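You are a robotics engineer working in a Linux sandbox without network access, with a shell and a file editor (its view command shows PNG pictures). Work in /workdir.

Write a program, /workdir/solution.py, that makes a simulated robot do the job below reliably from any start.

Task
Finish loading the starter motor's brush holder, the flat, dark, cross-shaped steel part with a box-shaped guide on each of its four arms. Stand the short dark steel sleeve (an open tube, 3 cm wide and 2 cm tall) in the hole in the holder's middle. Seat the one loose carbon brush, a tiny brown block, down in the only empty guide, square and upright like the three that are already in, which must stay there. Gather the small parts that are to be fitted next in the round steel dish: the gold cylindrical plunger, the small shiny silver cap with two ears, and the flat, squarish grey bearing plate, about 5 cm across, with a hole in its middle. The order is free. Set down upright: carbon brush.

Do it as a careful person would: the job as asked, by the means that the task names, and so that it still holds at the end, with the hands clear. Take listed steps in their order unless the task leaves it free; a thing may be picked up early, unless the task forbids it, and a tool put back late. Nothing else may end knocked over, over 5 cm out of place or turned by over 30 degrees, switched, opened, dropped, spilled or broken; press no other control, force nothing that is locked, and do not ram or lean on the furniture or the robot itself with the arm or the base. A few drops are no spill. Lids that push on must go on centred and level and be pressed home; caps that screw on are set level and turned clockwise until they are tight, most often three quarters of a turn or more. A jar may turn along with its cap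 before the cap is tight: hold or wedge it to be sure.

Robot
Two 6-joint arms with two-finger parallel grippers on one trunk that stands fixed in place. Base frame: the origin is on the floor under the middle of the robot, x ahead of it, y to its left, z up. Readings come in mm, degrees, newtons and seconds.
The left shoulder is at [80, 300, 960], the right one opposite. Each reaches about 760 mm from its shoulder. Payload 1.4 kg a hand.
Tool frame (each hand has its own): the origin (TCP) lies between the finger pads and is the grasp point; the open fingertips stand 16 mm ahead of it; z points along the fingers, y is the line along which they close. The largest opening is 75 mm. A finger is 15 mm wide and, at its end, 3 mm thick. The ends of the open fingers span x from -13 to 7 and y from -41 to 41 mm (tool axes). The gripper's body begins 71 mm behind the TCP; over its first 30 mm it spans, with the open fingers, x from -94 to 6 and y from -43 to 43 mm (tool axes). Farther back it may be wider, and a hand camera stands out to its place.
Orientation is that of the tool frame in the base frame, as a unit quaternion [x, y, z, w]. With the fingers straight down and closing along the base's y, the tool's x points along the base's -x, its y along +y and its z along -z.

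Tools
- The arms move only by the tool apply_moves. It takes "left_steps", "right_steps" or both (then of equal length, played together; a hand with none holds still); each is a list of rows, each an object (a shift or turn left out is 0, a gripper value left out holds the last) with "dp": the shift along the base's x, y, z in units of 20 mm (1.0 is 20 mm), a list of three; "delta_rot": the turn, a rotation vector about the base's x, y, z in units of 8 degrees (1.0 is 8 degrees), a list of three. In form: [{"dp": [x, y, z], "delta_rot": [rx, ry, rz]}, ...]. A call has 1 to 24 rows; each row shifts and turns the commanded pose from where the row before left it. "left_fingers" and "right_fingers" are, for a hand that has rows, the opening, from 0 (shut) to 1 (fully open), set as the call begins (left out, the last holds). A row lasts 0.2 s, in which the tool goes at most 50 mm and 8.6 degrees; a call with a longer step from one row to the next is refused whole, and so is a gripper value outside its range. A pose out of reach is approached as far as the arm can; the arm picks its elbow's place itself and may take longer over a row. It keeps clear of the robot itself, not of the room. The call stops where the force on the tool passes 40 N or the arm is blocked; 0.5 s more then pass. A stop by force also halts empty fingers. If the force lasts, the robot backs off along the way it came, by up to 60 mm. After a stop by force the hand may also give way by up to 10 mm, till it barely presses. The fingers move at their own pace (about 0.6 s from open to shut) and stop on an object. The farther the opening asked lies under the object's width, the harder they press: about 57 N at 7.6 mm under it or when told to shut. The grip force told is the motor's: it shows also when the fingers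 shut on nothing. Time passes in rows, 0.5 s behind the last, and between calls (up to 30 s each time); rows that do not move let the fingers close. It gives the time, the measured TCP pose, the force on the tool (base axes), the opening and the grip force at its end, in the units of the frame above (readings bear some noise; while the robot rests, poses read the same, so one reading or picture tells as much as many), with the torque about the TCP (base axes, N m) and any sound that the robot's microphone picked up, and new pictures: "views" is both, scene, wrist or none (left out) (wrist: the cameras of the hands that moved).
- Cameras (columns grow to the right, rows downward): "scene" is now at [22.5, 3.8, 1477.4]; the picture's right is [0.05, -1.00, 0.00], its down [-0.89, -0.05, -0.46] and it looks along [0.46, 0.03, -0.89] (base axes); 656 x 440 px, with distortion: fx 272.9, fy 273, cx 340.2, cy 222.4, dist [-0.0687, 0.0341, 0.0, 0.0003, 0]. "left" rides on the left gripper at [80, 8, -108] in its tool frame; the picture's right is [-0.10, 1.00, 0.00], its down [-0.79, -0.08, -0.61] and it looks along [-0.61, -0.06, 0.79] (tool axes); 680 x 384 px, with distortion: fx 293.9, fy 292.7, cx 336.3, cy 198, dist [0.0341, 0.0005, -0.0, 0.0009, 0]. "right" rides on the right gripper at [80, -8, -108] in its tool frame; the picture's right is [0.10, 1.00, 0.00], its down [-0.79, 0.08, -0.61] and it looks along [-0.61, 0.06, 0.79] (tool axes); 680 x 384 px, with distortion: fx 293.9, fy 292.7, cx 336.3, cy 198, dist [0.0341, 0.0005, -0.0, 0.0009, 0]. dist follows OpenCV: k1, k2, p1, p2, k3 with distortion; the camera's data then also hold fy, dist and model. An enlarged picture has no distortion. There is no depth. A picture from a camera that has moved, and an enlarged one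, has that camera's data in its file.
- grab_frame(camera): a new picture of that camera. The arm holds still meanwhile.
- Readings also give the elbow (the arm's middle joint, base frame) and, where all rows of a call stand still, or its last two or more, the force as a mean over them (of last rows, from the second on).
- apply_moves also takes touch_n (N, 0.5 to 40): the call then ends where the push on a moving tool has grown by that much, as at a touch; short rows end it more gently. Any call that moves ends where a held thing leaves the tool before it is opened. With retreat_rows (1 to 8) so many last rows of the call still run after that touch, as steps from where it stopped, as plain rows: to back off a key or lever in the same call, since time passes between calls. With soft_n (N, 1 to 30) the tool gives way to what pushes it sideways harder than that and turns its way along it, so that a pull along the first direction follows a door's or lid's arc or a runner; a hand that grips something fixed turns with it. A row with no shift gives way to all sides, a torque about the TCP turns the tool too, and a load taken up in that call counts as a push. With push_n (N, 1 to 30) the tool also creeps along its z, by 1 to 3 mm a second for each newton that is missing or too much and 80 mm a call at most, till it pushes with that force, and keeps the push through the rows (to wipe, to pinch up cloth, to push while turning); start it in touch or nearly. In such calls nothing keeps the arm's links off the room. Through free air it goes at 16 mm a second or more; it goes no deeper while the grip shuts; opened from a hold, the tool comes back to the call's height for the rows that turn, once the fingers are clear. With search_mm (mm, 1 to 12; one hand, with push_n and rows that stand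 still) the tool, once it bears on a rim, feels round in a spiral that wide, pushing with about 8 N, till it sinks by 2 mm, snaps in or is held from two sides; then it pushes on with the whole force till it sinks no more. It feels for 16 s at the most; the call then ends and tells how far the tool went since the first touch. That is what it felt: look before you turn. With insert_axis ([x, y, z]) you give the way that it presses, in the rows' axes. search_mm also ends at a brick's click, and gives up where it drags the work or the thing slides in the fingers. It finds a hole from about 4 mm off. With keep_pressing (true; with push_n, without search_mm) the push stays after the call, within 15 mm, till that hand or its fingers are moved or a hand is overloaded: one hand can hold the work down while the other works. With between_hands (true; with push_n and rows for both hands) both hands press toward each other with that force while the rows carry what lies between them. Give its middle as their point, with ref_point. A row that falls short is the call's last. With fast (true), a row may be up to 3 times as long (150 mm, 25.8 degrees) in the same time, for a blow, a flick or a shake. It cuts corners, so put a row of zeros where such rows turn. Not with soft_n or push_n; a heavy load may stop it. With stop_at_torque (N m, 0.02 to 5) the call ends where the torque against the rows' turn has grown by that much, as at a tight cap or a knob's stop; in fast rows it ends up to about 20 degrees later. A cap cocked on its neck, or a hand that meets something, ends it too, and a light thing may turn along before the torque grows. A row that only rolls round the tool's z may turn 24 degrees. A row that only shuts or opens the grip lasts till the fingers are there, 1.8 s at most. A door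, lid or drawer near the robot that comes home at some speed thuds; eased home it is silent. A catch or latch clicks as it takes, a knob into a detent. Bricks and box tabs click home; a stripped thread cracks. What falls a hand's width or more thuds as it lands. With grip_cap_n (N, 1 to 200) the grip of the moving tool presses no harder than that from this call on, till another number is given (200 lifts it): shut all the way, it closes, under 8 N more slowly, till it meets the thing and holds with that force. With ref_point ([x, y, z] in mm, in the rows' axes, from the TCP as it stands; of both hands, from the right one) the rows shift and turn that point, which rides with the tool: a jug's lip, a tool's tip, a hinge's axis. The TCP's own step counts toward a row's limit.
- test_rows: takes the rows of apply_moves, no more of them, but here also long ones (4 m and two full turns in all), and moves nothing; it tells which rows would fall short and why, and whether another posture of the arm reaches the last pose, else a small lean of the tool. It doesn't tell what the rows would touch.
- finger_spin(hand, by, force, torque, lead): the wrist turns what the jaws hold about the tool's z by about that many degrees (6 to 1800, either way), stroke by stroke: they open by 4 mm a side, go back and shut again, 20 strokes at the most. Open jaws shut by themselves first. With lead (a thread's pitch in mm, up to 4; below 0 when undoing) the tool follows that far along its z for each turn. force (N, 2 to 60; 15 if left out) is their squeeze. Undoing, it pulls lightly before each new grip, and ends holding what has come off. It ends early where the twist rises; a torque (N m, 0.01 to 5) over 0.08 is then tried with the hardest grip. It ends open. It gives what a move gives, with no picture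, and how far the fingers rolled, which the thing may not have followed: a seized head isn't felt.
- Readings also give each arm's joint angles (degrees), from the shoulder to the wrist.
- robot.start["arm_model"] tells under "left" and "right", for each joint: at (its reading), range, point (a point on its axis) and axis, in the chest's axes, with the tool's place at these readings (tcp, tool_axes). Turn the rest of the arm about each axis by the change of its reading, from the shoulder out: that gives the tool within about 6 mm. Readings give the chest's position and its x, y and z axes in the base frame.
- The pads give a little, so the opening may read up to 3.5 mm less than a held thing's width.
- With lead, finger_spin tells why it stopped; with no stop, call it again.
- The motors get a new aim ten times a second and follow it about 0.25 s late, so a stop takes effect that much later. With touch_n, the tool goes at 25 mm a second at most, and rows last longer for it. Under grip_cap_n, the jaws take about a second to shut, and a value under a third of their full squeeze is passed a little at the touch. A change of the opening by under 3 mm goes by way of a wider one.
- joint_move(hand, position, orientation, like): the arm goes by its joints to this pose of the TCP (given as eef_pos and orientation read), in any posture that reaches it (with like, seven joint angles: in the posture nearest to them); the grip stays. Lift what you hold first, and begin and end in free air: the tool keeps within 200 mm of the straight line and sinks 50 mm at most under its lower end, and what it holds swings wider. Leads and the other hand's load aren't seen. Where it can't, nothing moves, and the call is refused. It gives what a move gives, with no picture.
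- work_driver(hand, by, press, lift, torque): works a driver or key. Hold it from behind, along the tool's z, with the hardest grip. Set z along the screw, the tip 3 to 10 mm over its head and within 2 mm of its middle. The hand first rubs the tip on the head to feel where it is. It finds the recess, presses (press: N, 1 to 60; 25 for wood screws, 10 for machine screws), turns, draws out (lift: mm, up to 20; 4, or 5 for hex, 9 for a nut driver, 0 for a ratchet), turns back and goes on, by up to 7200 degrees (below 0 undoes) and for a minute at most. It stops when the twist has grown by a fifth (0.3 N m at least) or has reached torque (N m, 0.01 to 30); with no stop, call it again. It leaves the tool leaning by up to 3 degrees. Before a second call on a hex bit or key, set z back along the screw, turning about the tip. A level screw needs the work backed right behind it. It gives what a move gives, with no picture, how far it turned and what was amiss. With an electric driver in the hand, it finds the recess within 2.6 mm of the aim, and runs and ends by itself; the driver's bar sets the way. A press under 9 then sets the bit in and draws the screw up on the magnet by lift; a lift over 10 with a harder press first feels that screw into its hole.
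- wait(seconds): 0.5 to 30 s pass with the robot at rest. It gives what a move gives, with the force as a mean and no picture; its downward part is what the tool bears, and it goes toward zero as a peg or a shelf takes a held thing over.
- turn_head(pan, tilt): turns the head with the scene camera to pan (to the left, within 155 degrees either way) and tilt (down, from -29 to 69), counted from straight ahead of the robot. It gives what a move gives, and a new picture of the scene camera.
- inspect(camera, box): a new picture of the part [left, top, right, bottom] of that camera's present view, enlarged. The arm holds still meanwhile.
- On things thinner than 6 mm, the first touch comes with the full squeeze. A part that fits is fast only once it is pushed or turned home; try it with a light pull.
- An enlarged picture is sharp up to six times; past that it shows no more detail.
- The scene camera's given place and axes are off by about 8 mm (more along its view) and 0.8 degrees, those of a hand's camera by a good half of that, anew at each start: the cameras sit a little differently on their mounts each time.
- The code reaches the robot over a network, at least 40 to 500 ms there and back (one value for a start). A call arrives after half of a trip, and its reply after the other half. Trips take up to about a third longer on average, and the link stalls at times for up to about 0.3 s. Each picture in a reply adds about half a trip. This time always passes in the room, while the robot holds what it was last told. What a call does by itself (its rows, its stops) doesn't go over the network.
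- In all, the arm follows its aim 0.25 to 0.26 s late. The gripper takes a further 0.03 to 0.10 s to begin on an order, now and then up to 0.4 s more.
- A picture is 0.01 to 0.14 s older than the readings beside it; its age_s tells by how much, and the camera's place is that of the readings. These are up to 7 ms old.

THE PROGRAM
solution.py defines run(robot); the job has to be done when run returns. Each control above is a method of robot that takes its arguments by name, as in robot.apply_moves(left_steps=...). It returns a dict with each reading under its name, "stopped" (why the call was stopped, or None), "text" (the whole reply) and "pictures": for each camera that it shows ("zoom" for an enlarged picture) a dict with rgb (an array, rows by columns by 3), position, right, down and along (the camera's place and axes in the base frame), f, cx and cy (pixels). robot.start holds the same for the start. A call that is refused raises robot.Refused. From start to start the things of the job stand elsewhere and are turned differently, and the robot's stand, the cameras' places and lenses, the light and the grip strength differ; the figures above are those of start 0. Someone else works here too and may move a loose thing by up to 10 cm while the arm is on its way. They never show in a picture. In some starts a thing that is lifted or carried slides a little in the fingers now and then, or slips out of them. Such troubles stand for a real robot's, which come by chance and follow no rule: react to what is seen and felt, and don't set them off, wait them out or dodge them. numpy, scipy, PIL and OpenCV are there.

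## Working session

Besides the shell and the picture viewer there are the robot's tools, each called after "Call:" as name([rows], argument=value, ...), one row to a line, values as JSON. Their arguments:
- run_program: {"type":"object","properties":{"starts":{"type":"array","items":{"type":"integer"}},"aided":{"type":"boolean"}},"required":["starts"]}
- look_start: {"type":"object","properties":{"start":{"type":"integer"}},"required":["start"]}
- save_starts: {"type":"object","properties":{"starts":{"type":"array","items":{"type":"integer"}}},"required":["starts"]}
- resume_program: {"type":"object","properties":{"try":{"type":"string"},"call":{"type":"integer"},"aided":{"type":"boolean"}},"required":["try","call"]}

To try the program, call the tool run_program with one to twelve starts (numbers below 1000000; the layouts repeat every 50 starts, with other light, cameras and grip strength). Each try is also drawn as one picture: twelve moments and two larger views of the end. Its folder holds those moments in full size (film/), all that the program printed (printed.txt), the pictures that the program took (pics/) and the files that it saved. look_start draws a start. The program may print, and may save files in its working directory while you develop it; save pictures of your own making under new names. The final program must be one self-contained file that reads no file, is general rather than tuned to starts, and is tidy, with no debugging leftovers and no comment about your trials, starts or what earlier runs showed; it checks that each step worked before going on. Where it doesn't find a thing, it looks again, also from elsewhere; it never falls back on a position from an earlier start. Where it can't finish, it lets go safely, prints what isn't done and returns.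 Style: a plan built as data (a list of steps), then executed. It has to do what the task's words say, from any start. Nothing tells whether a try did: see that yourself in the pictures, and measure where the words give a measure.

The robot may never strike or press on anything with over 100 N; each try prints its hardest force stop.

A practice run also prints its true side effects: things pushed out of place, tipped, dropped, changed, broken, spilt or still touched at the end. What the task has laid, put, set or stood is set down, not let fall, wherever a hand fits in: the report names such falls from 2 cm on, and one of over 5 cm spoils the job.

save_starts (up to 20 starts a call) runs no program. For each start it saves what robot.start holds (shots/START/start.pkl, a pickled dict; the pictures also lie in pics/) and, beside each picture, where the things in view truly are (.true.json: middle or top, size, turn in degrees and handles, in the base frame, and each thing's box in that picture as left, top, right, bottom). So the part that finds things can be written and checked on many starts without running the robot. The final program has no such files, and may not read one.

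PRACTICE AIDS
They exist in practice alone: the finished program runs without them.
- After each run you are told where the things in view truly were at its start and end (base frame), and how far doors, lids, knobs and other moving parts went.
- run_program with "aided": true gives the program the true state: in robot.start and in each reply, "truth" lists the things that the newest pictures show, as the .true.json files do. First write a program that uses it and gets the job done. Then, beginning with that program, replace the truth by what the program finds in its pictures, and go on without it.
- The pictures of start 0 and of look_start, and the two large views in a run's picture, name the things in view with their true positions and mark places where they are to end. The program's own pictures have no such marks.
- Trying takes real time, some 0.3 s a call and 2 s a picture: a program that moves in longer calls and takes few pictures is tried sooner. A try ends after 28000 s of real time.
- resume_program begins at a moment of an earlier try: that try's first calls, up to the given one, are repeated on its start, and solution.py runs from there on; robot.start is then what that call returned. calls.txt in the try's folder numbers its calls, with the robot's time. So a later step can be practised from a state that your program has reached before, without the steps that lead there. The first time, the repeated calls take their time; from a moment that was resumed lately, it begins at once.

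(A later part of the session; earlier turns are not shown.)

```bash
cd /workdir && ls && wc -l src/* solution.py keep/solution_v1.py
```

```text
base.py
build.py
cal.py
calf.py
dev.py
e1.py
e10.py
e11.py
e12.py
e13.py
e14.py
e15.py
e16.py
e2.py
e3.py
e4.py
e5.py
e6.py
e7.py
e8.py
e9.py
ed.py
fake.py
fing.pkl
fingT.pkl
keep
kin.py
lastholder.py
mkds.py
mkfing.py
mont.py
nts.py
obs.pkl
p1.py
p10.py
p11.py
p12.py
p13.py
p14.py
p15.py
p2.py
p3.py
p4.py
p5.py
p6.py
p7.py
p8.py
p9.py
pics
plot.py
runs
shots
shp.py
solution.py
src
src_ctx10
src_ctx4
src_ctx5
src_ctx7
src_ctx8
src_ctx9
start0
t1.py
t10.py
t11.py
t12.py
t13.py
t14.py
t15.py
t16.py
t17.py
t18.py
t19.py
t2.py
t20.py
t21.py
t22.py
t23.py
t24.py
t25.py
t26.py
t27.py
t28.py
t29.py
t3.py
t30.py
t31.py
t32.py
t33.py
t34.py
t35.py
t36.py
t37.py
t38.py
t39.py
t4.py
t40.py
t41.py
t42.py
t43.py
t44.py
t45.py
t46.py
t47.py
t48.py
t49.py
t5.py
t50.py
t51.py
t52.py
t53.py
t54.py
t55.py
t56.py
t57.py
t58.py
t59.py
t6.py
t60.py
t61.py
t62.py
t63.py
t64.py
t7.py
t8.py
t9.py
v
   103 src/10_geom.py
    89 src/20_view.py
    91 src/30_shape.py
    88 src/40_fit.py
    76 src/42_search.py
   237 src/44_parts.py
   128 src/45_map.py
    96 src/50_chain.py
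    86 src/52_hand.py
   207 src/60_arm.py
   281 src/70_shop.py
   141 src/75_route.py
   215 src/80_skill.py
    81 src/82_room.py
   116 src/85_plan.py
    63 src/90_dbg.py
  2111 solution.py
  2020 keep/solution_v1.py
  6229 total
```

```bash
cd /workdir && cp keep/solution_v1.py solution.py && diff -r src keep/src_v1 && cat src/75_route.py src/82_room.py
```

```text
# ---------------------------------------------------------------- choosing how to hold a thing and where to put it

PICK_SPARE, RELEASE_SPARE = 14.0, 7.0       # mm by which the fingers stand open round a thing
LEANS = (-35, -30, -20, -10, 0, 10, 20, 30, 37, 42, 46, 49)


@dataclass
class Grasp:
    arm: Arm
    tool: np.ndarray        # the tool's pose in the thing's frame
    width: float
    cost: float


@dataclass
class Seat:
    """A pose for a thing, in the frame of its base (None for the bench)."""
    base: Kind
    offset: np.ndarray
    cost: float = 0.0

    def place(self, places):
        return self.offset if self.base is None else places[self.base] @ self.offset


def over_rim(tool, holder):
    """The tool's pose, raised till the fingertips stay above the holder's guides."""
    return shifted(tool, max(holder[2, 3] + RIM_Z - apply(tool, TIP_CORNERS)[:, 2].min(), 0) * UP)


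class Router:
    """Finds the grasp and the seat that suit the arms best."""

    def __init__(self, shop, kind):
        self.shop, self.kind, self.T = shop, kind, shop.places[kind]
        self.terrain, self.lie = shop.terrain(4, without=kind), kind.lie(self.T)
        self.hand = cache(hand_points)

    def grasps(self, lie, stride=1):
        to_thing = inv(self.kind.resting(lie))
        return [Grasp(arm, to_thing @ pinching(point, closing, lean), width, ((lean - self.kind.lean) / 45) ** 2)
                for arm in self.shop.arms for point, closing, width in lie.pinches[::stride] for lean in LEANS]

    def strain(self, grasp, tool, spare):
        strain = grasp.arm.chain.strain(tool)
        if strain < np.inf and self.terrain.clearance(apply(tool, self.hand(grasp.width + spare))) < -2.5:
            return np.inf
        return strain

    def picking(self, grasp, T):
        tool = T @ grasp.tool
        cost = self.strain(grasp, tool, PICK_SPARE)
        if cost < np.inf:
            sight_line = np.linspace(self.kind.middle(T), apply(tool, grasp.arm.mount[:3, 3]) + 40 * UP, 12)[2:]
            cost += 1.5 * (self.terrain.clearance(sight_line) < 0)
        return cost

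    def placing(self, grasp, seat):
        T = seat.place(self.shop.places)
        tool, cost = T @ grasp.tool, seat.cost
        if seat.base is HOLDER:
            tool = over_rim(tool, self.shop.places[HOLDER])
            along, across = tool[:3, 1] @ self.shop.places[HOLDER][:3, :2]
            # Fingers hold the brush across its guide, where the fit is tight, and the sleeve between the guides.
            cost += 2 * abs(along) if self.kind is BRUSH else 1.5 * (along ** 2 - across ** 2) ** 2
            cost += max(-tool[2, 0], 0)     # a hand that leans away from its camera sees the holder badly
        return cost + self.strain(grasp, tool, RELEASE_SPARE)

    def best_pair(self, priced, seats, turning=0.6):
        """The least cost, and its grasp and seat, from (cost, grasp) pairs; turning is the cost of a half turn."""
        fees = [turning * (np.linalg.norm(gap(seat.place(self.shop.places), self.T)[3:]) / 180) ** 2 for seat in seats]
        pairs = [(price + fee, grasp, seat) for price, grasp in priced for fee, seat in zip(fees, seats)]
        best = np.inf, None, None
        for price, grasp, seat in sorted(pairs, key=lambda pair: pair[0] + pair[2].cost):
            if price + seat.cost >= best[0] - 0.1:
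                break
            cost = price + self.placing(grasp, seat)
            if cost < best[0]:
                best = cost, grasp, seat
        return best

    def route(self, seats, tried):
        """A grasp and one of the seats; or a seat on the bench, if it is better to take the thing anew from there.

        Grasps like the tried ones count as worse."""
        picks = []
        for grasp in self.grasps(self.lie):
            if self.shop.inside[self.kind] is HOLDER:
                tool = over_rim(self.T @ grasp.tool, self.shop.places[HOLDER])
                if apply(tool, TIP_CORNERS)[:, 2].min() > apply(self.T, self.kind.shape.points)[:, 2].max() - 0.8:
                    continue
                grasp.tool = inv(self.T) @ tool
            detour = np.linalg.norm(gap(self.T @ grasp.tool, grasp.arm.pose)[3:]) / 100
            alike = [other.arm is grasp.arm and np.linalg.norm(gap(other.tool, grasp.tool)[3:]) < 16 for other in tried]
            picks.append((grasp.cost + self.picking(grasp, self.T) + 0.3 * min(detour, 1) + 0.4 * sum(alike), grasp))
        picks = sorted((pick for pick in picks if pick[0] < np.inf), key=lambda pick: pick[0])
        if not picks:
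            raise Cramped(f"no hand gets at the {self.kind.name}")
        if self.lie.tip and any(seat.base is HOLDER for seat in seats):
            seats = self.righting_seats()
        best = self.best_pair(picks, seats)
        if best[0] > 2.0:
            best = min(best, self.relay(picks, seats), key=lambda route: route[0])
        if best[0] == np.inf:
            raise Cramped(f"no hand gets the {self.kind.name} to its place")
        note("route", self.kind.name, round(best[0], 2), best[1].arm.side, "lean", round(np.degrees(np.arcsin(-(self.T @ best[1].tool)[2, 0]))), "closing", round(heading((self.T @ best[1].tool)[:3, 1])), best[2].base and best[2].base.name, best[2].offset[:3, 3], round(heading(best[2].offset[:3, 0])))  #dbg
        return best[1:]

    def relay(self, picks, seats):
        """The best way to a seat on the bench, with the cost of the way on from there."""
        seconds = self.grasps(self.lie, 6 if len(self.lie.pinches) > 4 else 1)
        seconds = [(self.best_pair([(grasp.cost, grasp)], seats, 0)[0], grasp) for grasp in seconds]
        seconds.sort(key=lambda second: second[0])
        firsts = [(price - grasp.cost, grasp) for price, grasp in picks[:4] + picks[4::max(len(picks) // 6, 1)]]
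        best = np.inf, None, None
        for seat in self.bench_seats(self.kind.resting(self.lie)):
            onward = 1.2 + min(price + self.picking(grasp, seat.offset) for price, grasp in seconds[:5])
            if onward + seat.cost < best[0]:
                cost, grasp, _ = self.best_pair(firsts, [seat])
                if onward + cost < best[0]:
                    best = onward + cost, grasp, seat
        return best

    def righting_seats(self):
        """Seats on the bench from which a thing that has fallen over tips upright, or first onto its side."""
        goal = 0 if self.lie.tip < 110 else 90
        rests = {tilt: self.kind.grounded(rot((0, goal + tilt - self.lie.tip, 0)) @ self.lie.turn) for tilt in (10, 25)}
        return [replace(seat, cost=seat.cost + tilt / 30)
                for tilt, rest in rests.items() for seat in self.bench_seats(rest)[:240]]

    def bench_seats(self, rest):
        """Free places among the things for this one to rest so, the nearest first."""
        here, terrain = self.T[:2, 3], self.shop.terrain(self.kind.radius + 22, without=self.kind)
        for base in set(BASES) & set(self.shop.missing):
            terrain.allow_for(base, self.shop.places[base], 120)
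        free = [p for p in product(range(320, 620, 35), range(-400, 401, 35))
                if terrain.clearance(np.array([(*p, BENCH_Z)])) >= 0
                and self.shop.map.is_clear(apply(on_bench(*p), circle(self.kind.radius + 30, 0))).all()]
        return [Seat(None, on_bench(*p, yaw) @ rest, apart(p, here) / 600)
                for p in sorted(free, key=lambda p: apart(p, here)) for yaw in range(0, 360, 30)]


# ---------------------------------------------------------------- making room

PUSH, PUSH_LIMIT = 36.0, 40.0       # mm by which the dish is pushed aside at a time, and from its place at most
RIM_GAP = 12.0                      # mm from its rim at which the fingers come down


def free_ways(shop, away_from):
    """The directions in which the dish may be pushed, those that lead straight away from a point first."""
    dish = np.array([*shop.places[DISH][:2, 3], BENCH_Z])
    outside = {kind: T for kind, T in shop.known(without=DISH).items() if shop.inside[kind] is not DISH}
    around = Terrain(outside, 1000, 4)
    for way in sorted(circle(1, 0, 16), key=lambda way: way @ (away_from - dish)):
        swept = np.vstack([dish + by * way + circle(DISH.radius, 0, 48) for by in np.linspace(10, PUSH + 6, 4)])
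        swept = swept[np.linalg.norm(swept - dish, axis=1) > DISH.radius + 8]
        free = around.clearance(swept) >= 0 and shop.map.is_clear(swept).all()
        if free and np.linalg.norm(shop.pushed + PUSH * way) < PUSH_LIMIT:
            yield way


def pusher(shop, way):
    """The arm and the tool's pose, with shut fingers just outside the dish's rim, that best suit a push that way."""
    terrain, hand, best = shop.terrain(4), hand_points(2), (np.inf, None, None)
    for arm, closing, lean in product(shop.arms, range(0, 360, 30), LEANS):
        tool = pinching((DISH.height - 12) * UP, closing, lean)
        low = apply(tool, hand)
        low = low[low[:, 2] < DISH.height + 4]
        front = low[low @ way > (low @ way).max() - 1].mean(0) * (1, 1, 0)
        start = shifted(tool, shop.places[DISH][:3, 3] - (DISH.radius + RIM_GAP) * way - front)
        strain = max(arm.chain.strain(shifted(start, by * way)) for by in (0, RIM_GAP + PUSH))
        cost = strain + front @ way / 10 + abs(lean) / 90
        if cost < best[0] and terrain.clearance(apply(start, hand)) > 2:
            best = cost, arm, start
    return best[1:]


def has_room(shop, kind, seats, shift):
    """Whether a hand could take the thing to one of its seats, were the dish shifted so."""
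    dish = shop.places[DISH]
    shop.places[DISH] = shifted(dish, shift)
    try:
        return bool(Router(shop, kind).route(seats(shop, kind), []))
    except Cramped:
        return False
    finally:
        shop.places[DISH] = dish


def push_dish(shop, way, arm, start):
    note("push", arm.side, way, start[:3, 3], "lean", round(np.degrees(np.arcsin(-start[2, 0]))), "closing", round(heading(start[:3, 1])), "dish", shop.places[DISH][:3, 3], loud=True)  #dbg
    shop.ready(arm)
    arm.set_fingers(2)
    shop.move_empty(arm, shifted(start, 50 * UP))
    shop.take_bearings(arm)
    arm.land(start)
    shop.put(DISH, shifted(shop.places[DISH], PUSH * way))
    shop.pushed, shop.stale = shop.pushed + PUSH * way, True
    led = 0.0
    for _ in range(4):      # the soft joints lag far behind under the dish's friction
        short = RIM_GAP + PUSH - gap(arm.pose, start)[:3] @ way
        if short > 4:
            stations = np.linspace(led, led + short, 2 + int(short / 4))[1:]
            path = [arm.angles(shifted(start, by * way)) for by in stations]
            arm.go(path + path[-1:] * 2, 0)
            led += short
    arm.go(arm.straight(-8 * way, 5), 0)
    arm.rise(50)


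def make_room(shop, kind, base, seats):
    """Pushes the dish a little aside, if it stands in the way of the hands at the thing or at its base."""
    shop.make_sure_of(DISH)
    dish = shop.places[DISH][:3, 3]
    spots = [shop.places[other][:3, 3] for other in (kind, base) if DISH not in (other, shop.inside[other])]
    for spot in (spot for spot in spots if apart(spot, dish) < DISH.radius + 110):
        for way in (way for way in free_ways(shop, spot) if way @ (dish - spot) > 0):
            arm, start = pusher(shop, way)
            if arm is not None and has_room(shop, kind, seats, PUSH * way):
                return push_dish(shop, way, arm, start)
    raise DeadEnd(f"no room can be made for the {kind.name}")
```

```bash
cd /workdir && cat src/80_skill.py src/85_plan.py
```

```text
# ---------------------------------------------------------------- picking up and setting down

GENTLE_N = 20.0
SQUEEZE = 9.0       # mm by which the fingers are told to shut beyond the thing
ROOM = {BRUSH: (3.0, 1.3), SLEEVE: (1.4, 1.4)}      # mm to either side in the holder, along its x and y


class Carry:
    """One hand taking one thing from where it is to a seat."""

    def __init__(self, shop, kind):
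        self.shop, self.kind = shop, kind
        self.grasp = self.arm = self.seat = None
        self.hold = None        # the thing's pose in the tool frame, while it is held
        self.gripped = None     # the same, as the fingers took it or as it has since slid

    def reach_for(self, seats, tried):
        """Brings a hand above the thing, and settles grasp and seat by what its camera sees there."""
        shop, kind = self.shop, self.kind
        for _ in range(4):
            self.grasp, self.seat = Router(shop, kind).route(seats(shop, kind), tried)
            self.arm = arm = self.grasp.arm
            shop.ready(arm)
            arm.set_fingers(self.grasp.width + PICK_SPARE)
            planned = shop.places[kind]
            shop.move_empty(arm, shifted(planned @ self.grasp.tool, 50 * UP))
            shop.take_bearings(arm)
            shop.sight(arm, kind, 14)
            router = Router(shop, kind)
            cost = router.picking(self.grasp, router.T) + router.placing(self.grasp, self.seat)
            if cost < np.inf and np.linalg.norm(gap(router.T, planned)[3:]) < 15:
                return
        raise Setback(f"the {kind.name} looks different each time")

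    def take(self):
        """Comes down round the thing, grips it and lifts it."""
        shop, kind, arm, grasp = self.shop, self.kind, self.arm, self.grasp
        hover = kind.height + 6
        arm.land(shifted(shop.places[kind] @ grasp.tool, (hover + 4) * UP))
        shop.take_bearings(arm)
        before = shop.places[kind]
        shop.sight(arm, kind, 6)
        if np.linalg.norm(gap(shop.places[kind], before)[3:]) > 15:
            shop.places[kind] = shifted(before, kind.middle(shop.places[kind]) - kind.middle(before))
        goal = shop.places[kind] @ grasp.tool
        on_floor = apply(goal, TIP_CORNERS)[:, 2].min() < kind.footing(shop.places[kind])[2, 3] + 1
        if not arm.settle_on(goal, hover, 3.5 * on_floor, (2.5, kind.leeway), 14):
            raise Setback(f"the fingers don't get down round the {kind.name}")
        arm.set_fingers(grasp.width + 1.5, GENTLE_N)
        for force in sorted({GENTLE_N, kind.grip}):
            arm.set_fingers(grasp.width - SQUEEZE, force)
        note("  width", arm.width, grasp.width)  #dbg
        if not -4 < arm.width - grasp.width < 2:
            raise Setback(f"the {kind.name} is not properly between the fingers")
        # The pads have centred the thing and turned it flat against them.
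        planned = inv(grasp.tool)
        self.hold = self.gripped = nudged(planned, gap(inv(arm.pose) @ shop.places[kind], planned) * (1, 0, 1, 0, 1, 0))
        shop.inside[kind] = None
        arm.rise(20)
        self.look_at_load()

    def gripping(self):
        return self.hold is not None and self.arm.width > self.grasp.width - 5

    def look_at_load(self):
        """Finds how the thing now sits in the fingers: it may slide and swing along the pads."""
        kind, arm = self.kind, self.arm
        if not self.gripping():
            raise Setback(f"the {kind.name} has slipped out")
        view = arm.close_up(kind.middle(arm.pose @ self.gripped), 2 * kind.radius + 14)
        T, others = arm.pose @ self.gripped, [arm.fingers()]
        closing, along = arm.pose[:3, 1], unit(np.cross(arm.pose[:3, 1], UP))
        axes, tips = np.array([along, np.cross(UP, along), UP]).T, apply(arm.pose, TIP_CORNERS).mean(0)
        reaches = kind.grain * np.array([2, 1.4, 1, 0.7, 0.5])

        def best_of(shifts, drops, swings, slack):
            starts = [shifted(turned(T, tips, swing * closing), shift * along - drop * UP)
                      for shift, drop, swing in product(shifts, drops, swings)]
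            return best_fit(view, kind.shape, starts, slack, reaches, others, T, axes)

        fit = best_of((0, -1.5, 1.5, -3, 3), (0,), (0,), (3, 0.2, 0.7, 0.3, 1.5, 0.3))
        if fit.score < 0.8 * kind.clarity or kind is SLEEVE:
            slid = best_of((0, -2.5, 2.5, -5, 5), (0, 3), (0, -8, 8, -16, 16, -25, 25), (6, 0.2, 3, 0.3, 20, 0.3))
            note("  slid?", round(fit.score, 2), round(slid.score, 2), gap(inv(arm.pose) @ slid.T, self.hold))  #dbg
            if slid.score > fit.score + (0.04 if kind is SLEEVE else 0.1):
                fit, self.gripped = slid, inv(arm.pose) @ slid.T
        note("  load", kind.name, round(fit.score, 2), gap(inv(arm.pose) @ fit.T, self.gripped), arm.width, versus(self.shop, kind, fit.T))  #dbg
        show(view, "held " + kind.name, (kind.shape, fit.T, others))  #dbg
        seen = fit.score > LIKELY * kind.clarity
        if seen:
            self.hold = inv(arm.pose) @ fit.T
        self.shop.places[kind] = arm.pose @ self.hold
        swing = np.linalg.norm(gap(self.hold, inv(self.grasp.tool))[3:])
        if self.seat.base is HOLDER and (swing > 12 or not seen):
            raise Setback(f"the {kind.name} sits askew in the fingers")

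    def goal(self, lift=None):
        """The tool's pose with the thing on its seat, or lift mm above the top of its base."""
        T, base = self.seat.place(self.shop.places), self.seat.base
        if lift is not None:
            top = BENCH_Z if base is None else self.shop.places[base][2, 3] + base.height
            T = shifted(T, (top + lift - self.kind.footing(T)[2, 3]) * UP)
        return T @ inv(self.hold)

    def bring(self):
        """Carries the thing above its seat, high enough to pass the seat's base even if that has been moved."""
        shop, kind, arm, base = self.shop, self.kind, self.arm, self.seat.base
        terrain = shop.terrain(14, without=kind)
        for roaming in set(BASES) & {base, *shop.missing}:
            terrain.allow_for(roaming, shop.places[roaming], 110)
        arm.travel(self.goal(14), terrain, np.vstack([hand_points(arm.width), apply(self.hold, kind.bulk)]), 12)
        if base is not None:
            self.look_at_seat(14)

    def look_at_seat(self, reach):
        self.look_at_load()
        self.shop.take_bearings(self.arm)
        self.shop.places[self.kind] = self.arm.pose @ self.hold
        self.shop.sight(self.arm, self.seat.base, reach)

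    def set_down(self):
        if self.seat.base is HOLDER:
            return self.insert()
        goal = self.goal()
        if not self.arm.settle_on(goal, 18, 2.5, (5, 3.5), 3) and gap(self.arm.pose, goal)[2] > 14:
            raise Setback(f"the {self.kind.name} doesn't get down to its place")

    def off_seat(self):
        """How far the thing is beside its seat in the holder, as a share of its room there, and how far above."""
        miss = gap(inv(self.shop.places[HOLDER]) @ self.arm.pose @ self.hold, self.seat.offset)
        note("   off seat", miss)  #dbg
        return np.hypot(*(miss[:2] / ROOM[self.kind])), miss[2]

    def insert(self):
        """Lines the thing up over the holder and lowers it in; where it catches, lifts it and lines it up anew."""
        shop, kind, arm = self.shop, self.kind, self.arm
        rim, stood = RIM_Z - self.seat.offset[2, 3], shop.places[HOLDER][:3, 3]
        lead = unit((arm.chain.points[0] - stood) * (1, 1, 0))      # against the last stretch's drift, which is outward
        arm.land(self.goal(6))
        for _ in range(20):
            if apart(shop.places[HOLDER][:3, 3], stood) > 9:
                break
            arm.land(self.goal(6), 0.5)
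            self.look_at_seat(4)
            if self.off_seat()[0] > 1.1:
                continue
            arm.land(self.goal(-6), 0)
            aside, above = self.off_seat()
            if aside > 1.2 or above > rim - 1.8:
                continue
            goal = over_rim(self.goal(), shop.places[HOLDER])
            arm.press_down(shifted(goal, lead - 2 * UP))
            lead = lead - 0.5 * gap(arm.pose, goal)[:3] * (1, 1, 0)
            self.look_at_seat(4)
            aside, above = self.off_seat()
            # The guide holds a brush as soon as it is under the rim; the sleeve has still to pass the floor plate.
            if aside < 1.3 and above < (rim - 2.5 if kind is BRUSH else 5 if aside < 0.7 else 1.7):
                return
        raise Setback(f"the {kind.name} doesn't go in")

    def let_go(self):
        """Opens the fingers and draws the hand up."""
        shop, kind, arm = self.shop, self.kind, self.arm
        arm.set_fingers(self.grasp.width + RELEASE_SPARE, GENTLE_N)
        T, self.hold = arm.pose @ self.hold, None
        shop.put(kind, kind.settled(T, shop.floor_at(kind, kind.middle(T))[2]))
        arm.rise(50)

    def look_at_result(self):
        self.shop.take_bearings(self.arm)
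        if self.seat.base is HOLDER:
            self.shop.sight(self.arm, HOLDER, 4)
            self.shop.sight(self.arm, self.kind, 5, (1.5, 1), 6 * (self.kind is SLEEVE), CERTAIN)
        else:
            self.shop.sight(self.arm, self.kind, 14, (2.5, 1))

    def give_up(self):
        """Leaves the hand empty and raised; what it still holds is set down on the bench."""
        for _ in range(3 if self.arm else 0):
            with suppress(Exception):
                self.arm.rest()
                if self.gripping():
                    self.put_aside()
                else:
                    self.withdraw()
                return
        if self.gripping():
            with suppress(Setback):
                self.arm.press_down(shifted(self.arm.pose, (BENCH_Z - (self.arm.pose @ self.hold)[2, 3]) * UP))
            with suppress(Setback):
                self.withdraw()

    def put_aside(self):
        shop, kind, arm = self.shop, self.kind, self.arm
        arm.rise(max(BENCH_Z + 27 - (arm.pose @ self.hold)[2, 3], 0))
        shop.places[kind] = arm.pose @ self.hold
        router = Router(shop, kind)
        seats = router.bench_seats(kind.resting(router.lie))
        for self.hold in (self.hold, inv(self.grasp.tool)):
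            _, _, self.seat = router.best_pair([(0, replace(self.grasp, tool=inv(self.hold)))], seats)
            if self.seat is not None:
                break
        else:
            raise DeadEnd(f"there is no room for the {kind.name} on the bench")
        self.bring()
        self.set_down()
        self.let_go()

    def withdraw(self):
        if self.hold is not None:
            self.shop.places[self.kind], self.hold = self.arm.pose @ self.hold, None
            self.shop.lose(self.kind)
        self.arm.set_fingers(self.grasp.width + PICK_SPARE, GENTLE_N)
        self.arm.rise(max(BENCH_Z + 70 - self.arm.pose[2, 3], 0))

# ---------------------------------------------------------------- the job

def guide_seats(shop, kind):
    return [Seat(HOLDER, GUIDE @ spin(a)) for a in (0, 180)]


def bore_seats(shop, kind):
    return [Seat(HOLDER, spin(a)) for a in ALL_ROUND]


def dish_seats(slot):
    """Free places on the dish's floor, as near to the slot as may be."""
    def seats(shop, kind):
        terrain, rest, found = shop.terrain(3, without=kind), kind.resting(kind.lie(shop.places[kind])), []
        spots = [p for p in product(range(-32, 33, 4), repeat=2) if np.hypot(*p) < 34]
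        spots.sort(key=lambda p: apart(p, slot))
        body = np.vstack([apply(rest, kind.bulk * (share, share, 1)) for share in (0.3, 0.6, 1.0)]) * (1, 1, 0)
        for yaw in range(0, 360, 20):
            for spot in spots:
                footing = pose((*spot, DISH_FLOOR_Z)) @ spin(yaw)
                if terrain.clearance(apply(shop.places[DISH] @ footing, body)) > -3:
                    found.append(Seat(DISH, footing @ rest, apart(spot, slot) / 20))
                    break
        return found
    return seats


def in_dish(T):
    return np.hypot(*T[:2, 3]) < 50


def in_guide(T):
    along, across, rise = np.abs(gap(T, GUIDE)[:3])
    upright, square = angle_between(T[:3, 2], UP) < 8, abs(wrap(heading(T[:3, 0]), 90)) < 12
    return along < 4 and across < 2.5 and rise < 6 and upright and square


def in_bore(T):
    return np.hypot(*T[:2, 3]) < 2.1 and T[2, 3] < 2.2 and angle_between(T[:3, 2], UP) < 3.5


@dataclass(eq=False)
class Step:
    words: str
    kind: Kind
    base: Kind
    seats: callable         # gives the poses in the base that the thing may be set down in
    test: callable          # tells from its pose in the base's frame whether it is in its place

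    def done(self, shop):
        if shop.inside.get(self.kind) is not self.base or self.base in shop.missing:
            return False
        note("  test", self.kind.name, gap(inv(shop.places[self.base]) @ shop.places[self.kind], np.eye(4)))  #dbg
        return self.test(inv(shop.places[self.base]) @ shop.places[self.kind])


PLAN = [
    Step("lay the bearing plate in the dish", PLATE, DISH, dish_seats((-22, -17)), in_dish),
    Step("lay the cap in the dish", CAP, DISH, dish_seats((30, -14)), in_dish),
    Step("lay the plunger in the dish", PLUNGER, DISH, dish_seats((0, 31)), in_dish),
    Step("seat the carbon brush in the empty guide", BRUSH, HOLDER, guide_seats, in_guide),
    Step("stand the sleeve in the holder's middle", SLEEVE, HOLDER, bore_seats, in_bore),
]
ROUNDS, ATTEMPTS = 3, 7


def carry_out(shop, step):
    """Works at the step till it is seen to be done, or no way is left."""
    tried, cramped = [], False
    for _ in range(ATTEMPTS):
        carry = Carry(shop, step.kind)
        try:
            shop.make_sure_of(step.base, step.kind)
            if step.done(shop):
                return
            checkpoint(shop)  #dbg
            if cramped:
                make_room(shop, step.kind, step.base, step.seats)
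                cramped = False
                continue
            carry.reach_for(step.seats, tried)
            carry.take()
            carry.bring()
            carry.set_down()
            carry.let_go()
            carry.look_at_result()
        except Exception as trouble:        # foreseen or not, it must not leave a thing in the hand
            print(f"{step.words}: {trouble}")
            note("SETBACK", step.words, trouble)  #dbg
            if not isinstance(trouble, Setback): note("CRASH", traceback.format_exc()[-900:], loud=True)  #dbg
            tried += [carry.grasp] if carry.grasp else []
            carry.give_up()
            shop.stale, cramped = True, isinstance(trouble, Cramped)
            if isinstance(trouble, DeadEnd):
                return


def run(robot):
    robot = Recorder(robot)  #dbg
    shop = Workshop(robot)
    for _ in range(ROUNDS):
        for step in PLAN:
            carry_out(shop, step)
        try:
            shop.survey()
            shop.make_sure_of(*KINDS)
        except Exception as trouble:
            print(f"last look: {trouble}")
            if not isinstance(trouble, Setback): note("CRASH", traceback.format_exc()[-900:], loud=True)  #dbg
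        undone = [step.words for step in PLAN if not step.done(shop)]
        if not undone:
            break
    with suppress(Setback):
        shop.park()
    print("Not done: " + "; ".join(undone) if undone else "All steps are done.")
```

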